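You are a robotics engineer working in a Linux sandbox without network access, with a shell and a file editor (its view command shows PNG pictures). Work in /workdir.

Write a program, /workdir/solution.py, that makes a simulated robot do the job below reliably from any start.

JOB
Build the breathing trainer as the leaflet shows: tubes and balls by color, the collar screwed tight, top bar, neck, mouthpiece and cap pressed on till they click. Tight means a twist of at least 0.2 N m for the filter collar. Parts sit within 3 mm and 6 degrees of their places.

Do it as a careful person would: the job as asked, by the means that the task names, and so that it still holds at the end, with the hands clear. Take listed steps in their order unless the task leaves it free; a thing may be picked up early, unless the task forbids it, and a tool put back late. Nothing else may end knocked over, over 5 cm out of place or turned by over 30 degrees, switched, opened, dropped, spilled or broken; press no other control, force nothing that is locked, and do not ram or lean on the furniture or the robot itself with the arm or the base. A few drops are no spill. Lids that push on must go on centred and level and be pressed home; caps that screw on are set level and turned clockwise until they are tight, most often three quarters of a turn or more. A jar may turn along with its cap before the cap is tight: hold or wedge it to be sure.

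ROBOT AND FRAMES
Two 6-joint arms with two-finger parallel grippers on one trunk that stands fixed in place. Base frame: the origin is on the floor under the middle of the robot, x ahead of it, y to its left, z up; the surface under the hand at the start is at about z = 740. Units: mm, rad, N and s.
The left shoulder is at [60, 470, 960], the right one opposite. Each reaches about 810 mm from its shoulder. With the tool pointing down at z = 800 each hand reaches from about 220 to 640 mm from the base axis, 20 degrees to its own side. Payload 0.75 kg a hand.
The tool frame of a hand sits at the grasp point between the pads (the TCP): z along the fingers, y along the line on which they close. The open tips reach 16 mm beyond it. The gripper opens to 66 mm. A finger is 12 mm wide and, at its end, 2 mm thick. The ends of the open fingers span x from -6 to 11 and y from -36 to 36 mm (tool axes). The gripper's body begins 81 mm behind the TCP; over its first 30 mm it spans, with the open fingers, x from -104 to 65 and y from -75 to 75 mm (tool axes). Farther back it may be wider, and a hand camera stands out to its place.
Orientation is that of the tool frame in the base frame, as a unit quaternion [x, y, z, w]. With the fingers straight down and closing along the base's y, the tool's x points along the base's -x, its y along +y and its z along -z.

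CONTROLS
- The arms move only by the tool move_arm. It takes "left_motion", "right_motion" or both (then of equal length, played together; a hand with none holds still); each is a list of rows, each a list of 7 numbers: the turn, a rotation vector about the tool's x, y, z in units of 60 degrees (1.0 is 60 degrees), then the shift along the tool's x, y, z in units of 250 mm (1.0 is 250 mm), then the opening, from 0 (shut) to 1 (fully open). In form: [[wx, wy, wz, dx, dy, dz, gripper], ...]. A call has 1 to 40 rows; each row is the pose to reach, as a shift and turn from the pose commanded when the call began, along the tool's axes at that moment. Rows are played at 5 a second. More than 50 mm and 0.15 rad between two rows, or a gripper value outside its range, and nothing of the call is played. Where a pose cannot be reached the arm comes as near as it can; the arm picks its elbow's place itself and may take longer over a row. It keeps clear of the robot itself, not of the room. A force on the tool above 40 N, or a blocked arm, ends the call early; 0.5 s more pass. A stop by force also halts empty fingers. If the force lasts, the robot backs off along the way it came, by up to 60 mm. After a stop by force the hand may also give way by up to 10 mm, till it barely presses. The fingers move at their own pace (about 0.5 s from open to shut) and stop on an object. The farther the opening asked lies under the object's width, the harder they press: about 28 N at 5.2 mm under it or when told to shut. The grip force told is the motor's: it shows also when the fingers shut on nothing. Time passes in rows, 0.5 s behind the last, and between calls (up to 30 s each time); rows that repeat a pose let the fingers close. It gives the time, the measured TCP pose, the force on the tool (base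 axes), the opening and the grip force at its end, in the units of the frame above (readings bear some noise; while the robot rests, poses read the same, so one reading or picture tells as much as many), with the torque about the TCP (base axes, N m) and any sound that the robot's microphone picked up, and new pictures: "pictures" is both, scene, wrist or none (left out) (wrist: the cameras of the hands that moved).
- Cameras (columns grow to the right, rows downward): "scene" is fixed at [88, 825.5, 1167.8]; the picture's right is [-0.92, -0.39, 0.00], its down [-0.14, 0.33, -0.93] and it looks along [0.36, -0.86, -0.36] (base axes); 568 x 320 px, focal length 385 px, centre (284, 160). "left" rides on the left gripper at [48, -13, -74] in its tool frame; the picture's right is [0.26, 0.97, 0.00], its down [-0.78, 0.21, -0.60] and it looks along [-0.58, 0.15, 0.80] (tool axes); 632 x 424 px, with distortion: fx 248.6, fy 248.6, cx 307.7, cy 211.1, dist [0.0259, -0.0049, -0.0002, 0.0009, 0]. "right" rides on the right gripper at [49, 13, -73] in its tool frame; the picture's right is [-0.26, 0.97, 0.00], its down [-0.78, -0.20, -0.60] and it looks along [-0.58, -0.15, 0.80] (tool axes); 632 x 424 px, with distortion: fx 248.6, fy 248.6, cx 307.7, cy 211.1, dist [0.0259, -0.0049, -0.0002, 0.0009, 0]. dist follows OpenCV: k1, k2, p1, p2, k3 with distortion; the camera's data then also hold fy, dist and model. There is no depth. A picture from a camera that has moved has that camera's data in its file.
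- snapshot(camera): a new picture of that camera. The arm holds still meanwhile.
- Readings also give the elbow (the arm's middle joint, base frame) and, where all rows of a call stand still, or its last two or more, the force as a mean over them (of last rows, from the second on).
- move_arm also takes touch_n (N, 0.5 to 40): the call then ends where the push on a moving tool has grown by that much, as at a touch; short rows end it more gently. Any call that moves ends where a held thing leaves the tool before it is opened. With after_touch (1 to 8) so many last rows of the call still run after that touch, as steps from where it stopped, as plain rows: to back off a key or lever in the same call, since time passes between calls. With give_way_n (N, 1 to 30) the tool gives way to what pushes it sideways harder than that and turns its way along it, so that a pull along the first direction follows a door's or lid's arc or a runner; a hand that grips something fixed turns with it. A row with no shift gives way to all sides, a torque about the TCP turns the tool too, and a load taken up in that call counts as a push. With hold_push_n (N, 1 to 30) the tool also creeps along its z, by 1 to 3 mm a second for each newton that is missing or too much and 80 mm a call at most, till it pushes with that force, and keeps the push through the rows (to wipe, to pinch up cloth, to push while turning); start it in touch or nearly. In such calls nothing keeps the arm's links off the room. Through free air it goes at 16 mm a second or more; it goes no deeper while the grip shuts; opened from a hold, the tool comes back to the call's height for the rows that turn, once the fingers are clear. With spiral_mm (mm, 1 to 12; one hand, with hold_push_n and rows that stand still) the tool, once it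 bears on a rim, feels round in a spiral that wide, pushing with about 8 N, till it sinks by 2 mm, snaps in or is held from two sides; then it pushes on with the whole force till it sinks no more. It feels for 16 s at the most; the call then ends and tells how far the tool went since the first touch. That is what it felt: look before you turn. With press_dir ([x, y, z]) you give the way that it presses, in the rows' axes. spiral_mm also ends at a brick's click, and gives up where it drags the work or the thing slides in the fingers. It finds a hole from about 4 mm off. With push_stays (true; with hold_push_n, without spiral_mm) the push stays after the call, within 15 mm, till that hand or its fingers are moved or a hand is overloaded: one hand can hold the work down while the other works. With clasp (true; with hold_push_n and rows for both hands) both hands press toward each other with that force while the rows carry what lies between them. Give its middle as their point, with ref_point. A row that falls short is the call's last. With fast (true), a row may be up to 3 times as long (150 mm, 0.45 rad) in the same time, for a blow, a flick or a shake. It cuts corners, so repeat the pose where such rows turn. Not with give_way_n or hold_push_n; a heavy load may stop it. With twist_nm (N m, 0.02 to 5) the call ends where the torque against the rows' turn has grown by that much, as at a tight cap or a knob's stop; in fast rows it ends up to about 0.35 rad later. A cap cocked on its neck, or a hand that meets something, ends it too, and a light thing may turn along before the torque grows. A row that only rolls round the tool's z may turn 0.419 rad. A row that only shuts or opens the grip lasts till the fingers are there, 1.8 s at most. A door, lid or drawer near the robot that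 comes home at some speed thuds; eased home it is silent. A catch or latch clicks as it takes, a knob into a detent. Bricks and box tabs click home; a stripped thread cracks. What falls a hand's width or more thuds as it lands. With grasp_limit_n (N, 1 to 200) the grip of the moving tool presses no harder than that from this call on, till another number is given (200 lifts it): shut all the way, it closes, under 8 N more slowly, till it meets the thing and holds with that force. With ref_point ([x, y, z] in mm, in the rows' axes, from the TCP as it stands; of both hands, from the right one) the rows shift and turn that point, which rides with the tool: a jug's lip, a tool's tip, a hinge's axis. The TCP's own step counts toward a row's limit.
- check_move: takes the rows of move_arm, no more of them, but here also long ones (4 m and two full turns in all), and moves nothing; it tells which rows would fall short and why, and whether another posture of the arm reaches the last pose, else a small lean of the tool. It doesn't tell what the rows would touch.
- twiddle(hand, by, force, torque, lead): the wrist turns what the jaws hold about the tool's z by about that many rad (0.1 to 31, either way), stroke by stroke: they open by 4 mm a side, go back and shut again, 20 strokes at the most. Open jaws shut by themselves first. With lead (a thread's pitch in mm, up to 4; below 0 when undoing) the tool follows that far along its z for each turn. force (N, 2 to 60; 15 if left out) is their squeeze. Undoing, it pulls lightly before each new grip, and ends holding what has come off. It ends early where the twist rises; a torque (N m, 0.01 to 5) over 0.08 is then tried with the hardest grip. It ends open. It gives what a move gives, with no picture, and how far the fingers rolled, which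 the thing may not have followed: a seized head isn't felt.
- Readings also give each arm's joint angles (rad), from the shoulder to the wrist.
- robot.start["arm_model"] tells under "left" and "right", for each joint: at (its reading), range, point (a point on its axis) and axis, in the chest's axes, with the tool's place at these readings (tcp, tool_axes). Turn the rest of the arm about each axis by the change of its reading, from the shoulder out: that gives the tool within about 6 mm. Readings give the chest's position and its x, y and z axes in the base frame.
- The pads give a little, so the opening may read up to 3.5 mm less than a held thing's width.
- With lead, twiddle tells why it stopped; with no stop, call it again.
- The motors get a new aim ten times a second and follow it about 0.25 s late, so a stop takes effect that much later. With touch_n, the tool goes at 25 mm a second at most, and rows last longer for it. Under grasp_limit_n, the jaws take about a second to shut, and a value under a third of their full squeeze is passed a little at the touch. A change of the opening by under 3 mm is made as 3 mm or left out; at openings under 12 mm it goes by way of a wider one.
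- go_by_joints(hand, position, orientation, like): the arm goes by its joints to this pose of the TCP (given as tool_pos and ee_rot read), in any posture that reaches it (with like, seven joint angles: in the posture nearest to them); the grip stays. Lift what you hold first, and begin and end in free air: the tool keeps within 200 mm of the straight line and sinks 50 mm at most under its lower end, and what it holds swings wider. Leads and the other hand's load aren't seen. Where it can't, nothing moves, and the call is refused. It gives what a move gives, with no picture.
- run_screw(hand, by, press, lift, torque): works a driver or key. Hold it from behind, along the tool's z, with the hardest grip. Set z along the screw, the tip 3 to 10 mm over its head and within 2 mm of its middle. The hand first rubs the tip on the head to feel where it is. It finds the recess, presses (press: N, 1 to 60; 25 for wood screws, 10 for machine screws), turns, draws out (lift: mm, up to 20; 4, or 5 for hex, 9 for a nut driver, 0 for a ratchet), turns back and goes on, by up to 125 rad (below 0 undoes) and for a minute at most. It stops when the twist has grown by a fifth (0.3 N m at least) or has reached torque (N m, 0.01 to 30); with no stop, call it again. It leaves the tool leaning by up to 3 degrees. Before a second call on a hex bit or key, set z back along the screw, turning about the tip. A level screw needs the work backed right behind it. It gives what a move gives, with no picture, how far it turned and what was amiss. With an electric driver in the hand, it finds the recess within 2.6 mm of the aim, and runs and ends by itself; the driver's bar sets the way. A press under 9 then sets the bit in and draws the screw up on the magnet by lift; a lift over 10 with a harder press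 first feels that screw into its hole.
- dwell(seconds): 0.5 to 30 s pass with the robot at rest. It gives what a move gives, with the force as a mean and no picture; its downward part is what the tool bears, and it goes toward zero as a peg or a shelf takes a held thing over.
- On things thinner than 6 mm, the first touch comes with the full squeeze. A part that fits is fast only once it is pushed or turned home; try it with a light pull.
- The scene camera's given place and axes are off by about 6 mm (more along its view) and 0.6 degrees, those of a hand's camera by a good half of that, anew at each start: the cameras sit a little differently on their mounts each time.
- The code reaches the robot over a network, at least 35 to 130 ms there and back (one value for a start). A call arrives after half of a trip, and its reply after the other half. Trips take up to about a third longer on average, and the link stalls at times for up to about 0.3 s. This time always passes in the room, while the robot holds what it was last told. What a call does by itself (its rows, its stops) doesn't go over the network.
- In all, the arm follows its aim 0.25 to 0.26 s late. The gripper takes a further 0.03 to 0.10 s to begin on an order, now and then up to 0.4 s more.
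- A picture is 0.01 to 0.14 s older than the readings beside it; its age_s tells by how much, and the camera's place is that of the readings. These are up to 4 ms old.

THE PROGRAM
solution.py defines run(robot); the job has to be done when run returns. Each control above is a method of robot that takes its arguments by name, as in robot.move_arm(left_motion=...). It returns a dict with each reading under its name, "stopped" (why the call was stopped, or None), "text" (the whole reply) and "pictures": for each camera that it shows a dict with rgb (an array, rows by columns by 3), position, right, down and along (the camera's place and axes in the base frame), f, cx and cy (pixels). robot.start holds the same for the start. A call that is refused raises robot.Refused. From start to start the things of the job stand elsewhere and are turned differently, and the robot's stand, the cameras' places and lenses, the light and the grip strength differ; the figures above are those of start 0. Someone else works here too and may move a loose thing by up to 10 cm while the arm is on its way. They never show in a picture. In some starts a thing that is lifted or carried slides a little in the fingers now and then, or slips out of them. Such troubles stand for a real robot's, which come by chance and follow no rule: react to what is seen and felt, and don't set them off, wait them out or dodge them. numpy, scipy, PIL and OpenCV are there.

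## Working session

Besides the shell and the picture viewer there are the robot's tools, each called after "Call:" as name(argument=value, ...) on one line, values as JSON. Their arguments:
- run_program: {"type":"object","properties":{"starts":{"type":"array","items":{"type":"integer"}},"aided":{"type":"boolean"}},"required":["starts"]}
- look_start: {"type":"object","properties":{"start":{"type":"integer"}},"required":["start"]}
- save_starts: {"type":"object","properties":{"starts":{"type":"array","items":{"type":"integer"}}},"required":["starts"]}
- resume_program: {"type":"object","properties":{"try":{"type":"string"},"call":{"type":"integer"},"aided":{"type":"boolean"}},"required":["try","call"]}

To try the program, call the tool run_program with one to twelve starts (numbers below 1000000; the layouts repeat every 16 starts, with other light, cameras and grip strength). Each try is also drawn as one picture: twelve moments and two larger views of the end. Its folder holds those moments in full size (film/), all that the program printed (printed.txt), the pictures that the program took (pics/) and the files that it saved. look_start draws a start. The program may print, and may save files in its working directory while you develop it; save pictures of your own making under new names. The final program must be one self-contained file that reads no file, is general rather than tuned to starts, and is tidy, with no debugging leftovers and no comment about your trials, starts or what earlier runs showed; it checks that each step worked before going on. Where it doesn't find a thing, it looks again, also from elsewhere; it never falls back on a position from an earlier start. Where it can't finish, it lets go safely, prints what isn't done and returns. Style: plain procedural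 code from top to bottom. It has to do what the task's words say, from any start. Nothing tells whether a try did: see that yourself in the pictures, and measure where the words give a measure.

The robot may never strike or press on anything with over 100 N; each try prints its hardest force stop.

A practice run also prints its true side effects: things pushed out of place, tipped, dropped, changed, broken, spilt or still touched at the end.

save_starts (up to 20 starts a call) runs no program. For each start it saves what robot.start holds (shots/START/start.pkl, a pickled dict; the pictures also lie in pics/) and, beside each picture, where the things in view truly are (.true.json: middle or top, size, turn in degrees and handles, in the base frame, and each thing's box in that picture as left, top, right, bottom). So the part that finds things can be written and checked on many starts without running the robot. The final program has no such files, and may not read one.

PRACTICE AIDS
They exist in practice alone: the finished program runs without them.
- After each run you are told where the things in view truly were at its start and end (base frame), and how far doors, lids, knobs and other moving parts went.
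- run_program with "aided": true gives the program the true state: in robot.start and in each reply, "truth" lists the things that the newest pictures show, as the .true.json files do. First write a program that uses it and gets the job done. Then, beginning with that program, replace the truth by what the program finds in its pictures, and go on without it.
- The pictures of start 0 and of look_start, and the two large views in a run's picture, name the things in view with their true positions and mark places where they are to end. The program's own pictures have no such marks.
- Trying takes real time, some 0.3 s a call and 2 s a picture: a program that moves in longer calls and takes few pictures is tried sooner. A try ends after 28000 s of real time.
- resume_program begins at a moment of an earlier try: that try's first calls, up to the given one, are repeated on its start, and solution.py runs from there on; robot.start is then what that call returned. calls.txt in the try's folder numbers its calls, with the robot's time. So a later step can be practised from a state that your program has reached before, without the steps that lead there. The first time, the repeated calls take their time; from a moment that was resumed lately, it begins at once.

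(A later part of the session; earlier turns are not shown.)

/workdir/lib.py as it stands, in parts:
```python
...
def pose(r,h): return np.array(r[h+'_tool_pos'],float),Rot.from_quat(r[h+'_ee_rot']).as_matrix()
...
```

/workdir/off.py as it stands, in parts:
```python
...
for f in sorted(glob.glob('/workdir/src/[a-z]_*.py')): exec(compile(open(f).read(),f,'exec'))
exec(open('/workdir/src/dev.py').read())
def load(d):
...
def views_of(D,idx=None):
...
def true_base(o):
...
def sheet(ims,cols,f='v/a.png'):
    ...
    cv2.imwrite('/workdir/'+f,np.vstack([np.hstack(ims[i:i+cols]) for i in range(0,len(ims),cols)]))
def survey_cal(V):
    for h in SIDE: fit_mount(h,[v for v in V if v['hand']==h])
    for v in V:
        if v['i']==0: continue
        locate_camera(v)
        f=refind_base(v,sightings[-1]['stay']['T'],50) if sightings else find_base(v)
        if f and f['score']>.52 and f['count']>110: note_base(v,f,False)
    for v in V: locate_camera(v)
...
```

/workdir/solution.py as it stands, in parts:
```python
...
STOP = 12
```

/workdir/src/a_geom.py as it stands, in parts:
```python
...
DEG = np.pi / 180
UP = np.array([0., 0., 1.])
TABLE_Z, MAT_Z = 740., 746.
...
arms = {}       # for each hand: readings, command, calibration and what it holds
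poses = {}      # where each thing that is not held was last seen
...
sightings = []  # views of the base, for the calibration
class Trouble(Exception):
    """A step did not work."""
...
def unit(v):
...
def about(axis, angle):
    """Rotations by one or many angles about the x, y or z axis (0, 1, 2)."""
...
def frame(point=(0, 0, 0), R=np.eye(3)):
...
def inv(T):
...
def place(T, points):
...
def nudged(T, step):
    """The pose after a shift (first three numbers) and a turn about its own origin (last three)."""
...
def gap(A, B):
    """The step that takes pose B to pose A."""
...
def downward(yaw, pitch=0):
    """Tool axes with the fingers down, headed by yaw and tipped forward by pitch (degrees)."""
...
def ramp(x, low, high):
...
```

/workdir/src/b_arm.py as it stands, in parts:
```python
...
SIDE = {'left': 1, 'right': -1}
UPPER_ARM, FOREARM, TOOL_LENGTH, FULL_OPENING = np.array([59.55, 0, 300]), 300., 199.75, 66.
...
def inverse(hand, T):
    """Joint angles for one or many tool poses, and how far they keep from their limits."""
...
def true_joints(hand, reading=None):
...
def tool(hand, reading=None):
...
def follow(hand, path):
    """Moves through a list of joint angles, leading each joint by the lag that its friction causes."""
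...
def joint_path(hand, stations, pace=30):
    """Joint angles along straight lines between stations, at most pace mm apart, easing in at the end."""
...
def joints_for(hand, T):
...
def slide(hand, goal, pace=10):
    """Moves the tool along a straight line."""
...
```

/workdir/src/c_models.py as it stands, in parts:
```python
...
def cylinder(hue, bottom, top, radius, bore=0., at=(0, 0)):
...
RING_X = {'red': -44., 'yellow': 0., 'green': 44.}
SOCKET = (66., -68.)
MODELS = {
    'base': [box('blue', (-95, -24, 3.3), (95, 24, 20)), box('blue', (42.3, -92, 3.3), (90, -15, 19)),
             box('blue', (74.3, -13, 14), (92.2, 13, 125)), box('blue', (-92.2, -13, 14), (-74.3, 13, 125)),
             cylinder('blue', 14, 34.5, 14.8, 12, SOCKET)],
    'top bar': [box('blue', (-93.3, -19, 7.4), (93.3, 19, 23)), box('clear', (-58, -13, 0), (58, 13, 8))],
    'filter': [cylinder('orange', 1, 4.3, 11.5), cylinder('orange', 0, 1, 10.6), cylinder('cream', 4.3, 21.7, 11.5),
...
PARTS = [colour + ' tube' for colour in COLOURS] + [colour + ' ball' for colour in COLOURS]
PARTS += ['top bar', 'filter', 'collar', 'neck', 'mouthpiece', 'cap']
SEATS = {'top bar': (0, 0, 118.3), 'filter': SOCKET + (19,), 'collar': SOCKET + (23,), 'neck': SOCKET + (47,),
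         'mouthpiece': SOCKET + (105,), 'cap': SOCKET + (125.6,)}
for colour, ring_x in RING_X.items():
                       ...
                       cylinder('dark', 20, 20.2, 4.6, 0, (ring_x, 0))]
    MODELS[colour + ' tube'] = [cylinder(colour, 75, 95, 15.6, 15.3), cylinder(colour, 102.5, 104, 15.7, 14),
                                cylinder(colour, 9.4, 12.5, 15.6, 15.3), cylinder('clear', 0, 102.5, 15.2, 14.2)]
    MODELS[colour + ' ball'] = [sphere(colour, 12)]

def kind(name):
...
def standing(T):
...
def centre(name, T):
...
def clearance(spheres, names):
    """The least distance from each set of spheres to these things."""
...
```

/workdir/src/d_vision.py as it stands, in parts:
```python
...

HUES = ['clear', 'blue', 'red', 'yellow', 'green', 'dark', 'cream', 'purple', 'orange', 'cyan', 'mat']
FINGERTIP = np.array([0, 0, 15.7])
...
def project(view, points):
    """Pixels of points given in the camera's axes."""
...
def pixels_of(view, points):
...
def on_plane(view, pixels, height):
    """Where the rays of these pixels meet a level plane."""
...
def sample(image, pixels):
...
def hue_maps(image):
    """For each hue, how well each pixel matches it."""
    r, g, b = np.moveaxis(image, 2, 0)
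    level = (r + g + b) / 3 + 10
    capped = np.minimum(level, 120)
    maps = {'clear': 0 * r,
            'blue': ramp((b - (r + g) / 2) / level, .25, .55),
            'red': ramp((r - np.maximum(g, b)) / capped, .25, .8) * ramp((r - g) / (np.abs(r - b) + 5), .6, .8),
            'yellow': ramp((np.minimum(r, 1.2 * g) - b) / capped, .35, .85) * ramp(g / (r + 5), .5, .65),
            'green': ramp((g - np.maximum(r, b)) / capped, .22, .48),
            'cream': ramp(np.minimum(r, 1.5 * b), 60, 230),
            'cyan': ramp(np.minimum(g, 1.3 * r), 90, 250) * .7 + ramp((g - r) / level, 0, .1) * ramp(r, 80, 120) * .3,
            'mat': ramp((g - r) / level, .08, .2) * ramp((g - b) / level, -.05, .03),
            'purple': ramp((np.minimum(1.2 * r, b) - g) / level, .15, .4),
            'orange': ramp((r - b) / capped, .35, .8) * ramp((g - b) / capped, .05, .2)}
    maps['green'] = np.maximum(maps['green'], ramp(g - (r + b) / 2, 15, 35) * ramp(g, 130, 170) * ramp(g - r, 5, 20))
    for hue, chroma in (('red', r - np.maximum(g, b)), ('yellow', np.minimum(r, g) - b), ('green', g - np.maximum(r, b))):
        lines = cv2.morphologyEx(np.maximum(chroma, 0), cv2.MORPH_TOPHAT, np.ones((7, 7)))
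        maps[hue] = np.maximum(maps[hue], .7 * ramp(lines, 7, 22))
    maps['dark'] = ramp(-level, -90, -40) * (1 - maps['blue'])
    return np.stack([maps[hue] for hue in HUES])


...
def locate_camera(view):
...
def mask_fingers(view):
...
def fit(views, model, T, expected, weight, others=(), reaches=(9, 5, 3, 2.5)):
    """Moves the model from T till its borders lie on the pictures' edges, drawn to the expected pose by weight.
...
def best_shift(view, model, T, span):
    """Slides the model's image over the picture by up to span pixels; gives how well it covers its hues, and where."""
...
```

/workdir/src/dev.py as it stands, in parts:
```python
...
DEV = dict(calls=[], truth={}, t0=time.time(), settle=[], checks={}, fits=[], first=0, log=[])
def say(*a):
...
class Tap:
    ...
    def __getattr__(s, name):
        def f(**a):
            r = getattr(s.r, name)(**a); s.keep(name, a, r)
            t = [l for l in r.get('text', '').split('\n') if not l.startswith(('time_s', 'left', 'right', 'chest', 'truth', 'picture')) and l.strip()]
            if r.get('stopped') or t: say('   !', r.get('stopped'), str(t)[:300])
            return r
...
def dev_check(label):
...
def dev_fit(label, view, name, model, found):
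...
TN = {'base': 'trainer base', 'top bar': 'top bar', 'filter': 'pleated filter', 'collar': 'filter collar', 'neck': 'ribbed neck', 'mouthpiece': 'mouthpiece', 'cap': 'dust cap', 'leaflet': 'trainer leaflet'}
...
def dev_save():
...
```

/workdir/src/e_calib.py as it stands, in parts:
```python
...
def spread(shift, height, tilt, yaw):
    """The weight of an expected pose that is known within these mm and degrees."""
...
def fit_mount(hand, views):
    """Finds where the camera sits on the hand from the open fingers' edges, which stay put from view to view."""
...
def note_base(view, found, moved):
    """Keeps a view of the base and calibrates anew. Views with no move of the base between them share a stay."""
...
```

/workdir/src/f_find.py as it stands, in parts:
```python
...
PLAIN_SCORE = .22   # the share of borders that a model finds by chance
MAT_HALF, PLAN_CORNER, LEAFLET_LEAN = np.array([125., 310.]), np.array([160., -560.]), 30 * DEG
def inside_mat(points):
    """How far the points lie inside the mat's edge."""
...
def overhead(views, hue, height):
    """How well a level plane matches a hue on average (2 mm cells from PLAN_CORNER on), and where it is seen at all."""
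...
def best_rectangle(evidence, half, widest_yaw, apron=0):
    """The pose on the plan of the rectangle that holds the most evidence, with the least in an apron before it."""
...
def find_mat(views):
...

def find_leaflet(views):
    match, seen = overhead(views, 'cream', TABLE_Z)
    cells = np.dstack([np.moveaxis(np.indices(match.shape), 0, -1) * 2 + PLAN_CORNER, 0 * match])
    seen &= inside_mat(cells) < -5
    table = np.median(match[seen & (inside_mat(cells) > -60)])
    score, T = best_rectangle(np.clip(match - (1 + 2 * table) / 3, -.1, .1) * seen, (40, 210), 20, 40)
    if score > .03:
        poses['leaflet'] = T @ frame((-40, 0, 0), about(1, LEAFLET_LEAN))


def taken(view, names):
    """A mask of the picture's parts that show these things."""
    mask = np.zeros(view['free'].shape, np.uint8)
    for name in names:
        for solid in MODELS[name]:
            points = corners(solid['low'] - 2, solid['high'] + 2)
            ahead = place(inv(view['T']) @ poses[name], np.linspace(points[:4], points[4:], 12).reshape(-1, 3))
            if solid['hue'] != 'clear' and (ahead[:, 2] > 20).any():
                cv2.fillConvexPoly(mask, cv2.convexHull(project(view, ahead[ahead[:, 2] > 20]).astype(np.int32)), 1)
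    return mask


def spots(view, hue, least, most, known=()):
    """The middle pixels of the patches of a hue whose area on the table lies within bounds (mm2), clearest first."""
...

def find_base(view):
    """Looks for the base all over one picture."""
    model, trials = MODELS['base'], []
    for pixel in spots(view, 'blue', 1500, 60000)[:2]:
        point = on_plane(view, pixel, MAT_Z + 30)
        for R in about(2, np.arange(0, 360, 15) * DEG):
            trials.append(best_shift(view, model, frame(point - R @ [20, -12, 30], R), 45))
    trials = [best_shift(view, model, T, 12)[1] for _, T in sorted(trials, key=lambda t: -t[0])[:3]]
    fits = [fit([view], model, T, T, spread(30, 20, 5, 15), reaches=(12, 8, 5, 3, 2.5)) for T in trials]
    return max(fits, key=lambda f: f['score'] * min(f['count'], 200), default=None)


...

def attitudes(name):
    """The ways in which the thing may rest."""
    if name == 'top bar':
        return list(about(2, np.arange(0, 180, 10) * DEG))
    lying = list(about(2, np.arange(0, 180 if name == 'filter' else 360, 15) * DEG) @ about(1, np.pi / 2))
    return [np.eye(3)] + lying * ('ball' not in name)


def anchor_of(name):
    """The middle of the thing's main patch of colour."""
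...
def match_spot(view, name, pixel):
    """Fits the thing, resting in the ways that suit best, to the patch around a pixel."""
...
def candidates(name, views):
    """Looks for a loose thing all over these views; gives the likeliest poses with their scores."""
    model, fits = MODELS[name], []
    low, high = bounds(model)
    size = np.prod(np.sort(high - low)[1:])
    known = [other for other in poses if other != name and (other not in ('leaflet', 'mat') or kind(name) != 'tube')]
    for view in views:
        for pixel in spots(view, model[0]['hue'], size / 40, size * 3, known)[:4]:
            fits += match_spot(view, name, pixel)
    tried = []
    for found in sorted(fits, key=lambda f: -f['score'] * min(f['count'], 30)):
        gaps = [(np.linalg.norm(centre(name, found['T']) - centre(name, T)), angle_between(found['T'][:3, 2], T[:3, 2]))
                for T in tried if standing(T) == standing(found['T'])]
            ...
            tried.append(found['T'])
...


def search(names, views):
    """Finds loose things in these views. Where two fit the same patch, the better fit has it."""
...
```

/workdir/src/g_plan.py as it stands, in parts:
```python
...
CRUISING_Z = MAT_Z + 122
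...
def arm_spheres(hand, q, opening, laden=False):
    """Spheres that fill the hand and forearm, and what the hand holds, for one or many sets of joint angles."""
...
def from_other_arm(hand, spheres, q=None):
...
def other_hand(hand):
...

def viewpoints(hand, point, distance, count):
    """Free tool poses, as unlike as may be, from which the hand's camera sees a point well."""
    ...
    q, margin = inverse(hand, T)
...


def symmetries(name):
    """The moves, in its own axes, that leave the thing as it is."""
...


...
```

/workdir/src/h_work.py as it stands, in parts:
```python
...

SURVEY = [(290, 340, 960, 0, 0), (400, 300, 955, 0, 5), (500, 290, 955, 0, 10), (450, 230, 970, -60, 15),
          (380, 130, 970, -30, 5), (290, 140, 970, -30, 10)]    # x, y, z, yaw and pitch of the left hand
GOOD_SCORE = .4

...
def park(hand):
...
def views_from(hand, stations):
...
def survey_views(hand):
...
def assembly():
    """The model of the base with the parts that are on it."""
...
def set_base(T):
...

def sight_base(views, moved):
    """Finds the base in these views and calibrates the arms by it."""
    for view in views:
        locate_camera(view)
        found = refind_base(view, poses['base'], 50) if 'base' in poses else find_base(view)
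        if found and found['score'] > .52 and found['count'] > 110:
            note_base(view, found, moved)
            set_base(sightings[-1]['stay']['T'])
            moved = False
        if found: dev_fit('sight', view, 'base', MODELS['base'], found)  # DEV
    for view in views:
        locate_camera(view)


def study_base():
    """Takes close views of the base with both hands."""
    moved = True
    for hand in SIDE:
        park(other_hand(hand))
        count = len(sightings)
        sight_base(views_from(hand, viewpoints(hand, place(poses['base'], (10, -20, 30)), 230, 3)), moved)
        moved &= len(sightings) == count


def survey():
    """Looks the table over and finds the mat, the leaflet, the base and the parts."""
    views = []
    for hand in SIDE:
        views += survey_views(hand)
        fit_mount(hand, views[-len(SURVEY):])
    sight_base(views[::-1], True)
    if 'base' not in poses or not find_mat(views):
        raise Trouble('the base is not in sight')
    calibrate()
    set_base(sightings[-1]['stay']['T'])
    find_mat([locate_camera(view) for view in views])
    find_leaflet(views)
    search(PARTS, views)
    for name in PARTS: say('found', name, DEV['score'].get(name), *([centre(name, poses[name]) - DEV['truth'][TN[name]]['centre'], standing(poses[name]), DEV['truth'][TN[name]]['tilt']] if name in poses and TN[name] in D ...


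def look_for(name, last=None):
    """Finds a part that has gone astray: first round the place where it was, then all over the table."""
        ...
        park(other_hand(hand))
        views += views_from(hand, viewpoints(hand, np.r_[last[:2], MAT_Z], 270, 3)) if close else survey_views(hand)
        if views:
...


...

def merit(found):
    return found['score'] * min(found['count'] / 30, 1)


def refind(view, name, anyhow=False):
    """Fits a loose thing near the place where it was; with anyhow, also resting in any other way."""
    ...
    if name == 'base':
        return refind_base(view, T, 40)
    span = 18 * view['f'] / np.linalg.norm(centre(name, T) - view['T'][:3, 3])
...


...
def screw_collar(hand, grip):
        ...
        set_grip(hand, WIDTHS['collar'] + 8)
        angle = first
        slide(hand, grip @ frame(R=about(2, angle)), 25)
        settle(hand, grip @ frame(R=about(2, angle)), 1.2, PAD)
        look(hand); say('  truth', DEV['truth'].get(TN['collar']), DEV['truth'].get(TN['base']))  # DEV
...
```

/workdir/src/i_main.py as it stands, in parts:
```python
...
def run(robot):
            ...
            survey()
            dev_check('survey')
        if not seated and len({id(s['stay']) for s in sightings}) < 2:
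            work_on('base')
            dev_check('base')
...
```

```bash
cd /workdir; python3 - <<'EOF'
s=open('src/c_models.py').read()
a=s.index("    MODELS[colour + ' tube'] = ["); b=s.index("    MODELS[colour + ' ball']")
s=s[:a]+"""    MODELS[colour + ' tube'] = [cylinder(colour, 74, 93.8, 15.8, 15.5), cylinder(colour, 101.5, 103.9, 15.9, 14.85),
                                cylinder(colour, 10.7, 14.1, 15.9, 15.5), cylinder('clear', 0, 101.5, 15.4, 14.9)]
"""+s[b:]
s=s.replace("cylinder('blue', 14, 34.5, 14.8, 12, SOCKET)","cylinder('blue', 14, 35.6, 16.3, 12.8, SOCKET)").replace("SOCKET = (66., -68.)","SOCKET = (66.1, -68.2)")
s=s.replace("'filter': SOCKET + (19,), 'collar': SOCKET + (23,), 'neck': SOCKET + (47,),","'filter': SOCKET + (20,), 'collar': SOCKET + (30,), 'neck': SOCKET + (54,),").replace("SOCKET + (105,), 'cap': SOCKET + (125.6,)","SOCKET + (112,), 'cap': SOCKET + (132.6,)")
open('src/c_models.py','w').write(s)
EOF
grep -E "found|TROUBLE|MOVE|lowered|tried|!" runs/013_start0/log.txt | cut -c1-150 | head -40; echo; sed -n '/CHECK survey/,/TROUBLE/p' runs/013_start2/log.txt | grep -v "slid\|sight"| cut -c1-150 | head -50
```

```text
[26] found red tube 0.86 [-1.9  3.6 -1.3] False 90
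[26] found yellow tube 0.6 [-4.7  3.4  0.7] True 0
[26] found green tube 0.64 [-3.5  1.9 -0. ] True 0
[26] found red ball None
[26] found yellow ball 0.53 [-4.4  0.4 -0.2] True 0
[26] found green ball 0.62 [-3.   1.4 -0.4] True 0
[26] found top bar 0.76 [-4.5  0.2 -0.6] True 0
[26] found filter 0.54 [350.1 575.1   0.7] True 0
[26] found collar 0.79 [-1.5  0.4  1.8] True 0
[26] found neck 0.72 [-1.4  1.   1.2] False 90
[26] found mouthpiece 0.86 [-1.9  0.6  1. ] False 90
[26] found cap 0.76 [-1.4  0.7  1.9] True 0
[26] MOVE base left 3.3 False [336.  42. 746.]
[58] MOVE red tube left 7.63 False [276.   27.  761.7]
[76] MOVE red tube right 4.18 False [336. 140. 746.]
[91] MOVE red tube left 0.0 True [298.  65. 766.]
[117]   lowered [0.2 0.3 0.3] [0.9, -1.5, 3.1]
[118]   tried [ 0.7 -0.6  1.3] [2.1, -3.4, 2.2]
[121] MOVE yellow tube left 0.02 True [335.7  43.2 766.1]
[139]   lowered [ 0.3 -0.4  1.9] [-1.1, 0.8, -0.1]
[140]   tried [ 0.3 -0.5  1.3] [0.4, -0.7, -0.1]
[143] MOVE green tube left 0.25 True [373.4  20.2 765.9]
[162]   lowered [-0.5  0.3  1.9] [-4.1, 6.9, -1.3]
[163]   tried [-0.1 -0.3  2.5] [-3.4, 4.4, -2.1]
[191] TROUBLE the red ball is not in sight
[219] TROUBLE the red ball is not in sight
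[247] TROUBLE the red ball is not in sight
[275] TROUBLE the red ball is not in sight
[303] TROUBLE the red ball is not in sight
[331] TROUBLE the red ball is not in sight
[359] TROUBLE the red ball is not in sight
[387] TROUBLE the red ball is not in sight
[415] TROUBLE the red ball is not in sight

[26] CHECK survey real 190 sim 48.5
[26] MOVE base left 7.59 False [342.  18. 746.]
[29]   fit inspect base score 0.62 293 err [23.2 68.6 -1.1] tilt 0 0
[32]   fit at grip base score 0.61 298 err [23.  68.1 -0.2] tilt 0 0
[32]      moved [-0.2 -0.3  0.7  0.2 -0.   0. ]
[36]   grip 17.5 33.1
[40]   fit held base score 0.39 292 err [ -9.3 -63.9  -2.8] tilt 0 1
[47]   fit inspect base score 0.54 320 err [ -5.8 -64.  -14.2] tilt 11 12
[60] CHECK base real 320 sim 150.0
[60] MOVE red tube left 0.68 True [296.9  25.7 767.7]
[63]   fit inspect red tube score 0.61 95 err [ 4.8  1.7 -1.5] tilt 1 0
[66]   fit at grip red tube score 0.48 134 err [ 4.2  2.2 -2.6] tilt 1 0
[66]      moved [-0.7  0.5 -1.1 -0.   0.2 -0. ]
[68]   grip 29.5 32.9
[71]   fit held red tube score 0.67 77 err [ 4.4  0.2 -0.8] tilt 11 13
[71]   fit assembly base score 0.6 91 err [ -2.9 -64.2 -23.2] tilt 12 12
[73]   fit held red tube score 0.65 77 err [ 4.   1.1 -1. ] tilt 11 13
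[73]   fit assembly base score 0.62 108 err [ -3.5 -64.4 -24. ] tilt 12 13
[75]   lowered [ 2.  -1.1  7.5] [-0.2, 3.1, 5.5]
[76]   tried [ 1.9 -1.7  6.8] [-2.7, 6.9, 0.9]
[78]   fit held red tube score 0.69 76 err [ 3.5 -0.3 -0.9] tilt 12 15
[78]   fit assembly base score 0.64 103 err [ -6.1 -63.1 -26.2] tilt 14 15
[80]   fit held red tube score 0.65 75 err [ 4.4  0.6 -1.3] tilt 14 16
[80]   fit assembly base score 0.66 98 err [ -5.4 -62.6 -26.3] tilt 14 15
[89]   lowered [ 3.7 -2.2  7.1] [-1.2, 0.5, 8.3]
[90]   tried [ 3.7 -2.8  7. ] [1.6, -3.3, 5.9]
[92]   fit held red tube score 0.64 77 err [ 4.1  0.7 -2.2] tilt 15 17
[92]   fit assembly base score 0.73 88 err [ -4.4 -62.9 -27.5] tilt 14 14
[94]   fit held red tube score 0.62 76 err [ 4.4  0.1 -1.9] tilt 14 16
[94]   fit assembly base score 0.65 105 err [ -4.3 -62.7 -25.7] tilt 13 14
[98]   lowered [ 3.9 -2.   8.2] [0.7, -4.6, 9.6]
[99]   tried [ 4.2 -1.9  7.9] [-1.4, 0.7, 6.0]
[101]   fit held red tube score 0.61 80 err [ 4.5  0.2 -1.2] tilt 15 17
[101]   fit assembly base score 0.74 82 err [ -5.5 -62.6 -27.6] tilt 13 14
[103]   fit held red tube score 0.61 78 err [ 4.4  0.7 -2. ] tilt 14 15
[103]   fit assembly base score 0.69 85 err [ -7.2 -62.7 -27.4] tilt 13 14
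[112]   lowered [ 5.  -1.   9.3] [-2.5, 3.4, 7.0]
[113]   tried [ 4.4 -1.   8.8] [-2.9, 8.2, 3.9]
[115]   fit held red tube score 0.57 81 err [ 5.1  1.1 -2.2] tilt 14 16
[115]   fit assembly base score 0.58 104 err [-13.3 -60.7 -26.5] tilt 14 14
[117]   fit held red tube score 0.63 82 err [ 4.1  0.5 -3.2] tilt 13 14
[117]   fit assembly base score 0.59 104 err [-12.9 -61.9 -25.4] tilt 13 14
[123]   lowered [2.6 0.8 5.8] [-2.7, 7.7, 0.0]
[124]   tried [ 2.3 -0.7  6.1] [0.2, -1.7, 3.0]
[125] TROUBLE the red tube does not go in
```

```bash
cd /workdir; python3 - <<'EOF'
exec(open('off.py').read())
for r in ('013_start0','013_start2','013_start10','013_start13','011_start9'):
    D=load('runs/'+r); st=D['checks'][26][1]; p=st['poses']; print(r,p['mat'][:2,3],p['leaflet'][:3,3] if 'leaflet' in p else None,[n for n in PARTS if n not in p])
D=load('runs/013_start0'); V=views_of(D,range(1,27))
sheet([np.ascontiguousarray(cv2.resize(v['rgb'][::-1,::-1,::-1],None,fx=.63,fy=.63,interpolation=cv2.INTER_AREA)) for v in V],4)
EOF
```

```text
013_start0 [366.  30.] [756.2  35.8 740. ] ['red ball']
013_start2 [372. -18.] [608.1 -34.1 740. ] ['green ball']
013_start10 [402.  36.] [668.   56.7 740. ] ['yellow ball']
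013_start13 [470.  32.] [710.5  17.7 740. ] []
011_start9 [370.  80.] [772.2  33.8 740. ] []
```

View /workdir/v/a.png

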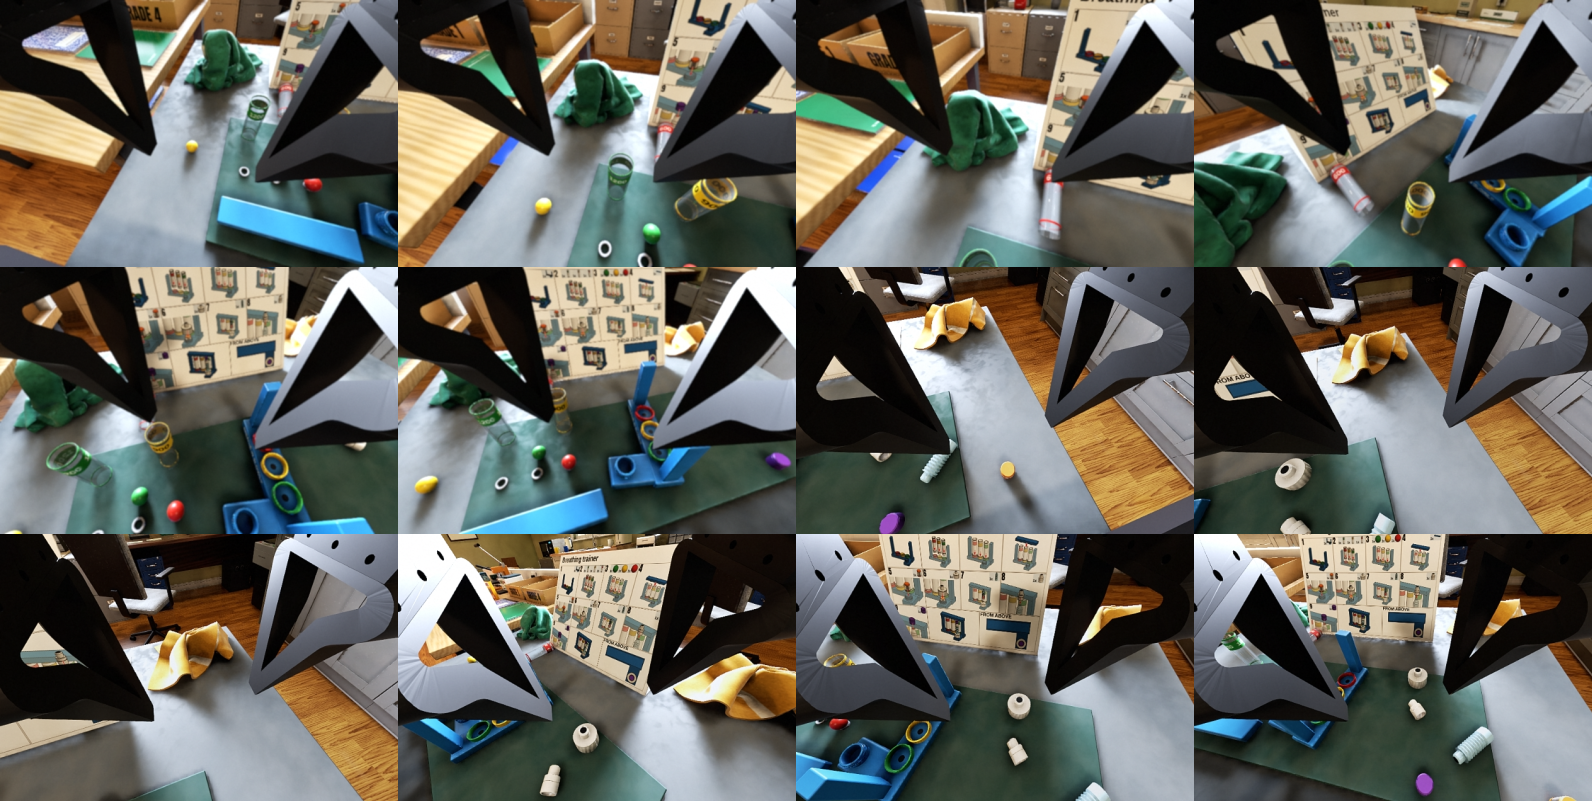

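```bash
cd /workdir; cat > t19.py <<'EOF'
exec(open('off.py').read())
D=load('runs/013_start0'); V=views_of(D,range(1,4)); v=V[0]
g=np.mgrid[250:541:30,40:421:40,950:1051:50,-105:61:15,-16:17:8].reshape(5,-1).T
T=frame(g[:,:3],downward(g[:,3],g[:,4])); q,m=inverse('left',T)
ok=(m>.15)&(np.abs(q[:,3])<.7)&(T[:,0,3]-200*T[:,0,2]>215)&(np.abs(q[:,5])<2.2)
sp=arm_spheres('left',q,66); ok&=((sp[...,0]+sp[...,3]-(590+(sp[...,2]-740)*.577)).max(1)<-20)
g,T=g[ok],T[ok]; print(len(g))
xs,ys=np.arange(255,700,20),np.arange(-470,471,20)
P=np.stack(np.meshgrid(xs,ys,[760],indexing='ij'),-1)[:,:,0].astype(float)
free=cv2.erode(v['free'],np.ones((25,25)),borderValue=0,borderType=cv2.BORDER_CONSTANT)
W=[]
for t in T:
    a=place(inv(t@arms['left']['mount']),P); d=np.linalg.norm(a,axis=-1)
    w=sample(free,project(v,a))*(a[...,2]>30)*np.minimum(1,(330/d)**2)
    W.append(w+w[:,::-1])
W=np.array(W); imp=np.where(xs[:,None]>620,.5,1)*np.ones(len(ys))
f=lambda c:(-np.exp(-c/1.3)*imp).sum((-1,-2))
ch=[]
for k in range(8): ch.append(int(f(W[ch].sum(0)+W).argmax()))
for r in range(3):
    for k in range(8): ch[k]=int(f(W[ch[:k]+ch[k+1:]].sum(0)+W).argmax())
print(g[ch].tolist()); print(W[ch].sum(0)[::2,len(ys)//2::2])
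ims=[]
for r in ('013_start0','013_start2','013_start10','013_start13','011_start9'):
    D=load('runs/'+r); V=views_of(D,range(1,27)); st=D['checks'][26][1]; arms.update(st['arms'])
    tot=seen=0
    points = np.dstack([np.moveaxis(np.indices((350, 560)), 0, -1) * 2 + PLAN_CORNER, np.full((350, 560), 740)])
    for v in V:
        locate_camera(mask_fingers(v)); a=place(inv(v['T']),points); px=project(v,a); fr=(sample(v['free'],px)*(a[...,2]>30))[...,None]
        tot=tot+fr*sample(v['image'],px); seen=seen+fr
    im=tot/np.maximum(seen,.01); ims.append(im[::-1,::-1,::-1].astype(np.uint8))
sheet(ims,3)
EOF
python3 t19.py
```

```text
14766
[[370, 360, 950, -105, -16], [280, 200, 1000, -75, -8], [490, 400, 950, -90, 0], [280, 400, 950, -75, 0], [520, 240, 1000, -105, -8], [520, 400, 1000, -105, -8], [370, 120, 1000, -15, -16], [520, 400, 950, -90, 0]]
[[5.4 5.1 4.8 4.9 4.5 3.8 3.4 5.7 4.6 3.2 3.9 3.8]
 [5.6 5.6 5.6 5.3 5.3 5.  5.7 5.7 5.1 4.4 4.1 3.9]
 [6.1 6.4 6.  6.  5.8 5.3 6.  5.8 7.3 5.5 6.  4. ]
 [5.6 5.9 5.5 5.6 5.7 5.8 5.9 5.8 6.4 5.5 6.2 4.1]
 [6.3 7.3 7.2 6.1 5.4 6.5 5.7 5.7 4.4 5.2 6.3 4.2]
 [6.3 7.2 7.4 6.6 6.9 7.3 6.7 4.8 5.6 6.1 6.3 5.2]
 [6.9 7.  6.6 5.8 6.  6.3 5.8 5.7 5.5 5.5 6.2 6. ]
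 [6.5 5.4 5.8 5.6 5.9 5.5 5.7 5.6 6.6 5.4 6.  5.4]
 [5.3 5.4 5.3 5.4 5.2 5.3 5.5 5.5 6.4 5.2 5.8 5.2]
 [5.1 5.1 4.3 4.  4.9 5.1 4.  4.3 4.1 5.  5.  4.8]
 [3.7 3.7 3.9 3.2 3.2 3.4 3.6 3.1 3.  4.4 4.8 4.6]
 [2.8 2.5 2.8 1.9 2.3 2.2 3.3 2.8 3.5 4.  4.3 3.6]]
```

View /workdir/v/a.png

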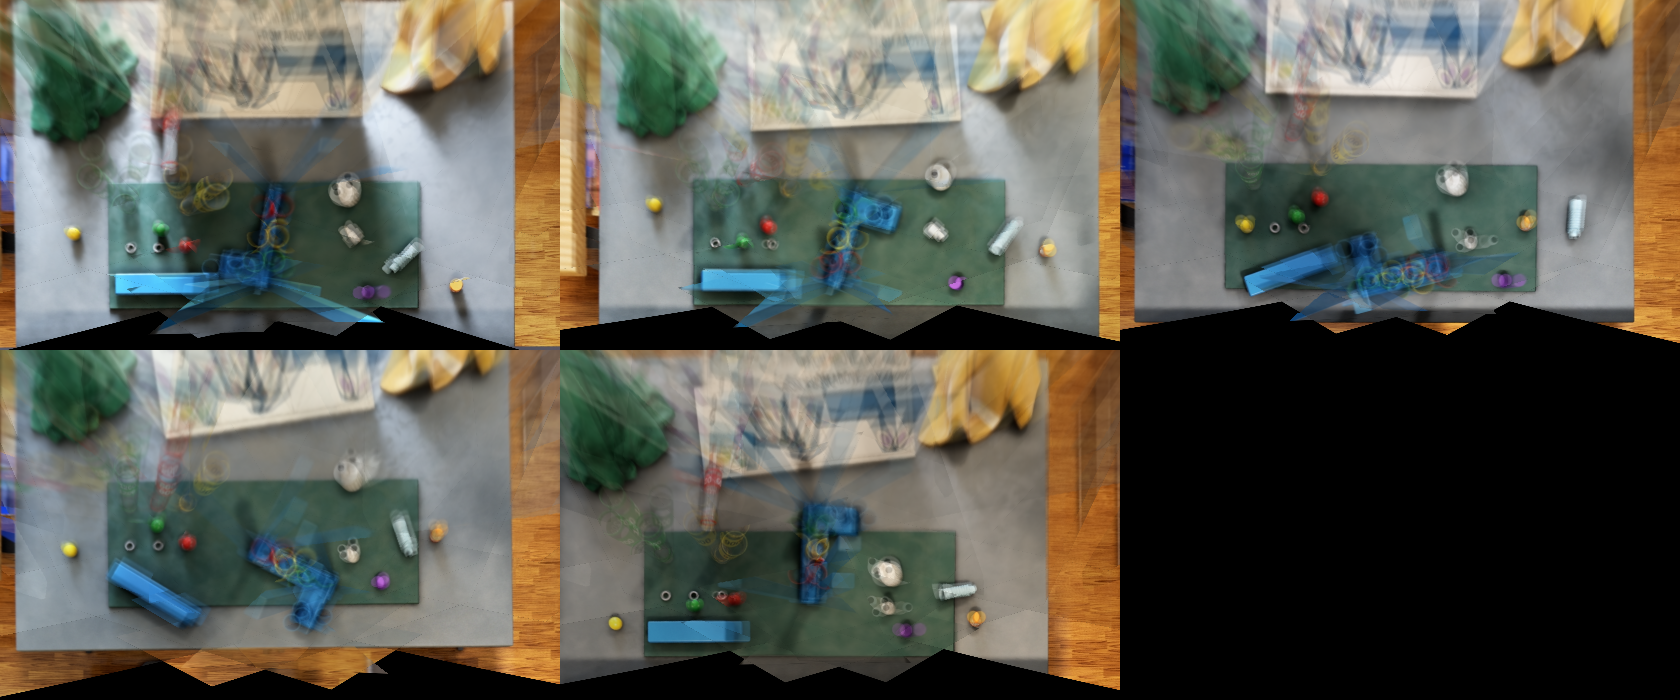

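```bash
cd /workdir; python3 - <<'EOF'
s=open('src/d_vision.py').read()
s=s.replace("'cyan', 'mat']","'cyan', 'mat', 'paper']")
s=s.replace("""            'purple':""","""            'paper': ramp((r - b) / level, .05, .2) * ramp((b - r) / level, -.6, -.45) * ramp(level, 40, 200),
            'purple':""")
open('src/d_vision.py','w').write(s)
s=open('src/f_find.py').read()
a=s.index("def find_leaflet("); b=s.index("def taken(")
s=s[:a]+'''def find_leaflet(views):
    match, seen = overhead(views, 'paper', TABLE_Z)
    cells = np.dstack([np.moveaxis(np.indices(match.shape), 0, -1) * 2 + PLAN_CORNER, 0 * match])
    score, T = best_rectangle(match * seen * (inside_mat(cells) < -5), (10, 210), 20, 20)
    DEV['leaflet'] = score  # DEV
    if score > .08:
        poses['leaflet'] = T @ frame((-10, 0, 0), about(1, LEAFLET_LEAN))


'''+s[b:]
a=s.index("def find_base("); b=s.index("def attitudes(")
s=s[:a]+'''def base_merit(found):
    return (found['score'] - PLAIN_SCORE) * min(found['count'], 350) ** .5


def find_base(view, model):
    """Looks for the base all over one picture."""
    trials = []
    for pixel in spots(view, 'blue', 1500, 60000)[:2]:
        point = on_plane(view, pixel, MAT_Z + 30)
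        for R in about(2, np.arange(0, 360, 15) * DEG):
            trials.append(best_shift(view, model, frame(point - R @ [20, -12, 30], R), 45))
    trials = [T for _, T in sorted(trials, key=lambda t: -t[0])[:2]]
    trials = [best_shift(view, model, T, 12)[1] for T in trials + [T @ frame(R=about(2, np.pi)) for T in trials]]
    return [fit([view], model, T, T, spread(30, 20, 5, 15), reaches=(12, 8, 5, 3, 2.5)) for T in trials]


def refind_base(view, model, T, span):
    """Looks for the base near a pose."""
    trials = [best_shift(view, model, nudged(T, np.r_[np.zeros(5), yaw * DEG]), span) for yaw in (-6, 0, 6)]
    trials = [T, max(trials, key=lambda t: t[0])[1]]
    return max((fit([view], model, T, T, spread(30, 20, 5, 15), reaches=(12, 8, 5, 3, 2.5)) for T in trials), key=base_merit)


'''+s[b:]
s=s.replace("""    known = [other for other in poses if other != name and (other not in ('leaflet', 'mat') or kind(name) != 'tube')]
    for view in views:
        for pixel in spots(view, model[0]['hue'], size / 40, size * 3, known)[:4]:
            fits += match_spot(view, name, pixel)
""","""    unmasked = [name] + ['leaflet'] * (kind(name) == 'tube') + ['mat'] * (model[0]['hue'] not in ('cream', 'cyan'))
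    patches = [(view, pixel) for view in views
               for pixel in spots(view, model[0]['hue'], size / 40, size * 3, [n for n in poses if n not in unmasked])[:4]]
    patches.sort(key=lambda p: np.linalg.norm(on_plane(*p, MAT_Z + 25) - p[0]['T'][:3, 3]) - 3 * min(p[1][1], 30))
    matched = np.zeros((0, 3))
    for view, pixel in patches:
        if (np.linalg.norm(pixels_of(view, matched) - pixel, axis=1) < 12).sum() < 3:
            found = match_spot(view, name, pixel)
            fits += found
            matched = np.vstack([matched] + [place(max(found, key=merit)['T'], anchor_of(name))] if found else [matched])
""")
s=s.replace("def base_merit(found):","""def merit(found):
    return found['score'] * min(found['count'] / 30, 1)


def base_merit(found):""")
s=s.replace("key=lambda f: -f['score'] * min(f['count'], 30)","key=merit, reverse=True")
open('src/f_find.py','w').write(s)
s=open('src/h_work.py').read()
s=s.replace("""def merit(found):
    return found['score'] * min(found['count'] / 30, 1)


""","")
a=s.index("SURVEY = ["); b=s.index("GOOD_SCORE")
s=s[:a]+'''SURVEY = [(280, 200, 1000, -75, -8), (370, 120, 1000, -15, -16), (400, 280, 960, -10, 0), (520, 240, 1000, -105, -8),
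          (500, 400, 950, -90, 0), (370, 360, 950, -105, -16), (280, 400, 950, -75, 0)]   # x, y, z, yaw, pitch (left hand)
'''+s[b:]
a=s.index("def sight_base("); b=s.index("def look_for(")
s=s[:a]+'''def sight_base(views, moved):
    """Finds the base in these views and calibrates the arms by it."""
    for view in views:
        found = refind_base(locate_camera(view), assembly(), poses['base'], 50)
        if found['score'] > .55 and found['count'] > 120:
            note_base(view, found, moved)
            set_base(sightings[-1]['stay']['T'])
            moved = False
        dev_fit('sight', view, 'base', assembly(), found)  # DEV
    for view in views:
        locate_camera(view)


def study_base(moved):
    """Takes close views of the base with both hands, and gives them."""
    views, count = [], len(sightings)
    for hand in sorted(SIDE, key=lambda hand: abs(tool(hand)[1, 3])):
        park(other_hand(hand))
        close = views_from(hand, viewpoints(hand, place(poses['base'], (10, -20, 30)), 3))
        sight_base(close, moved and len(sightings) == count)
        views += close
    return views


def spot_base(views):
    """Looks for the base all over these views, and calibrates the arms by those that show it."""
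    fits = [(found, view) for view in views for found in find_base(view, assembly()) if found['score'] > .5 and found['count'] > 120]
    if not fits:
        raise Trouble('the base is not in sight')
    found, best = max(fits, key=lambda f: base_merit(f[0]))
    set_base(found['T'])
    sight_base(sorted(views, key=lambda view: (view['hand'] != best['hand'], np.abs(view['reading'] - best['reading']).sum())), True)


def survey():
    """Looks the table over and finds the mat, the leaflet, the base and the parts."""
    views = []
    for hand in SIDE:
        views += survey_views(hand)
        fit_mount(hand, views[-len(SURVEY):])
    spot_base(views)
    if not find_mat(views):
        raise Trouble('the mat is not in sight')
    find_leaflet(views)
    views += study_base(False)
    find_mat([locate_camera(view) for view in views])
    find_leaflet(views)
    if STOP < 0: return  # DEV
    search(PARTS, views)
    for name in PARTS: say('found', name, DEV['score'].get(name), *([centre(name, poses[name]) - DEV['truth'][TN[name]]['centre'], standing(poses[name]), DEV['truth'][TN[name]]['tilt']] if name in poses and TN[name] in DEV['truth'] else []))  # DEV


'''+s[b:]
s=s.replace("viewpoints(hand, np.r_[last[:2], MAT_Z], 270, 3)","viewpoints(hand, np.r_[last[:2], MAT_Z], 3)")
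s=s.replace("return refind_base(view, T, 40)","return refind_base(view, model, T, 40)")
s=s.replace("""        angle = first
        slide(hand, grip @ frame(R=about(2, angle)), 25)
""","""        angle = first
        follow(hand, joint_path(hand, [true_joints(hand), joints_for(hand, grip @ frame(R=about(2, angle)))]))
""")
open('src/h_work.py','w').write(s)
s=open('src/g_plan.py').read()
a=s.index("def viewpoints("); b=s.index("def symmetries")
s=s[:a]+'''def viewpoints(hand, point, count):
    """Free tool poses, as unlike as may be, from which the hand's camera sees a point well."""
    yaws, pitches, distances, sights = np.meshgrid(np.arange(-120, 121, 15), np.arange(-24, 25, 8), (250, 300), (-.27, -.5))
    R, sights = downward(yaws.ravel(), pitches.ravel()), unit(np.outer(sights, (1, 0, 0)) + UP) * distances.reshape(-1, 1)
    T = frame(point - (R @ (sights + arms[hand]['mount'][:3, 3])[..., None])[..., 0], R)
    q, margin = inverse(hand, T)
    spheres = arm_spheres(hand, q, FULL_OPENING)
    able = np.flatnonzero((margin > .1) & (np.abs(q[:, 3]) < .8) & (np.abs(q[:, 5]) < 2) & (clearance(spheres, list(poses)) > 30)
                          & ((spheres[..., 2] - spheres[..., 3]).min(1) > CRUISING_Z) & (from_other_arm(hand, spheres) > 40)
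                          & (T[:, 0, 3] - TOOL_LENGTH * T[:, 0, 2] > 200))
    costs = np.linalg.norm(sights, axis=1) / 300 - 1.5 * unit(sights)[:, 0]
    chosen = sorted(able, key=lambda i: costs[i] + abs(q[i, 3]) + abs(q[i, 5]) / 3 - R[i, 2, 2] ** 2)[:1]
    while 0 < len(chosen) < min(count, len(able)):
        chosen.append(max(able, key=lambda i: np.linalg.norm((q[chosen] - q[i]) * (1, 2, 2, 1, 2, .7), axis=1).min() - costs[i]))
    return list(T[chosen])


'''+s[b:]
open('src/g_plan.py','w').write(s)
s=open('src/i_main.py').read()
s=s.replace("        study_base()\n","        study_base(True)\n").replace("""            dev_check('survey')
""","""            dev_check('survey')
            if STOP < 0: return dev_save()
""")
open('src/i_main.py','w').write(s)
s=open('off.py').read()
s=s[:s.index("def survey_cal")]
open('off.py','w').write(s)
s=open('src/dev.py').read()
s=s.replace("('time_s', 'left',","('stops so far', 'time_s', 'left',")
open('src/dev.py','w').write(s)
EOF
cat > t20.py <<'EOF'
exec(open('off.py').read())
for r in ('013_start0','013_start2','013_start10','013_start13','011_start9'):
    D=load('runs/'+r); V=views_of(D,range(1,27)); st=D['checks'][26][1]; arms.update(st['arms']); poses['mat']=st['poses']['mat']
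    for v in V: locate_camera(mask_fingers(v))
    find_leaflet(V); o=D['truth']['trainer leaflet']; R=about(2,(o['yaw']+90)*DEG)
    print(r,DEV['leaflet'],poses['leaflet'][:3,3]-(o['centre']-R@[96.5,0,133]))
    t=time.time(); fits=[(f,v) for v in V for f in find_base(v,MODELS['base']) if f['score']>.5 and f['count']>120]
    fits.sort(key=lambda f:-base_merit(f[0])); o=D['calls'][0]['truth']; o=[a for a in o if a['name']=='trainer base'][0]
    print(int(time.time()-t),[(round(base_merit(f),1),int(np.linalg.norm(gap(f['T'],true_base(o))[3:])/DEG)) for f,v in fits][:8])
    poses['base']=true_base(o); print([len(viewpoints(h,place(poses['base'], (10, -20, 30)),3)) for h in SIDE])
EOF
python3 t20.py 2>&1 | sed 's/np.float64//g'
```

```text
013_start0 0.6511819079985712 [-0.5  2.   0. ]
3 [((7.5), 0), ((7.4), 0), ((5.7), 0), ((5.5), 0), ((5.4), 179), ((5.2), 179), ((5.2), 179), ((5.2), 0)]
[3, 3]
013_start2 0.3456345514052814 [4.4 0.5 0. ]
3 [((9.3), 0), ((9.3), 0), ((8.0), 1), ((6.8), 179), ((6.8), 179), ((6.7), 179), ((5.8), 0), ((5.7), 0)]
[3, 3]
013_start10 0.16641385247153673 [0.4 2.  0. ]
3 [((10.5), 0), ((10.4), 0), ((9.5), 0), ((8.9), 179), ((8.8), 179), ((8.2), 0), ((8.1), 0), ((8.0), 0)]
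[3, 3]
013_start13 0.36105159125253095 [-2.3  2.   0. ]
4 [((9.3), 2), ((9.1), 2), ((8.6), 2), ((8.5), 2), ((6.5), 179), ((6.4), 179), ((5.6), 3), ((5.6), 3)]
[3, 3]
011_start9 0.34568334159142966 [-16.5 -36.4   0. ]
3 [((8.5), 2), ((8.4), 2), ((7.7), 2), ((7.1), 2), ((7.0), 2), ((6.2), 179), ((4.9), 179)]
[3, 3]
```

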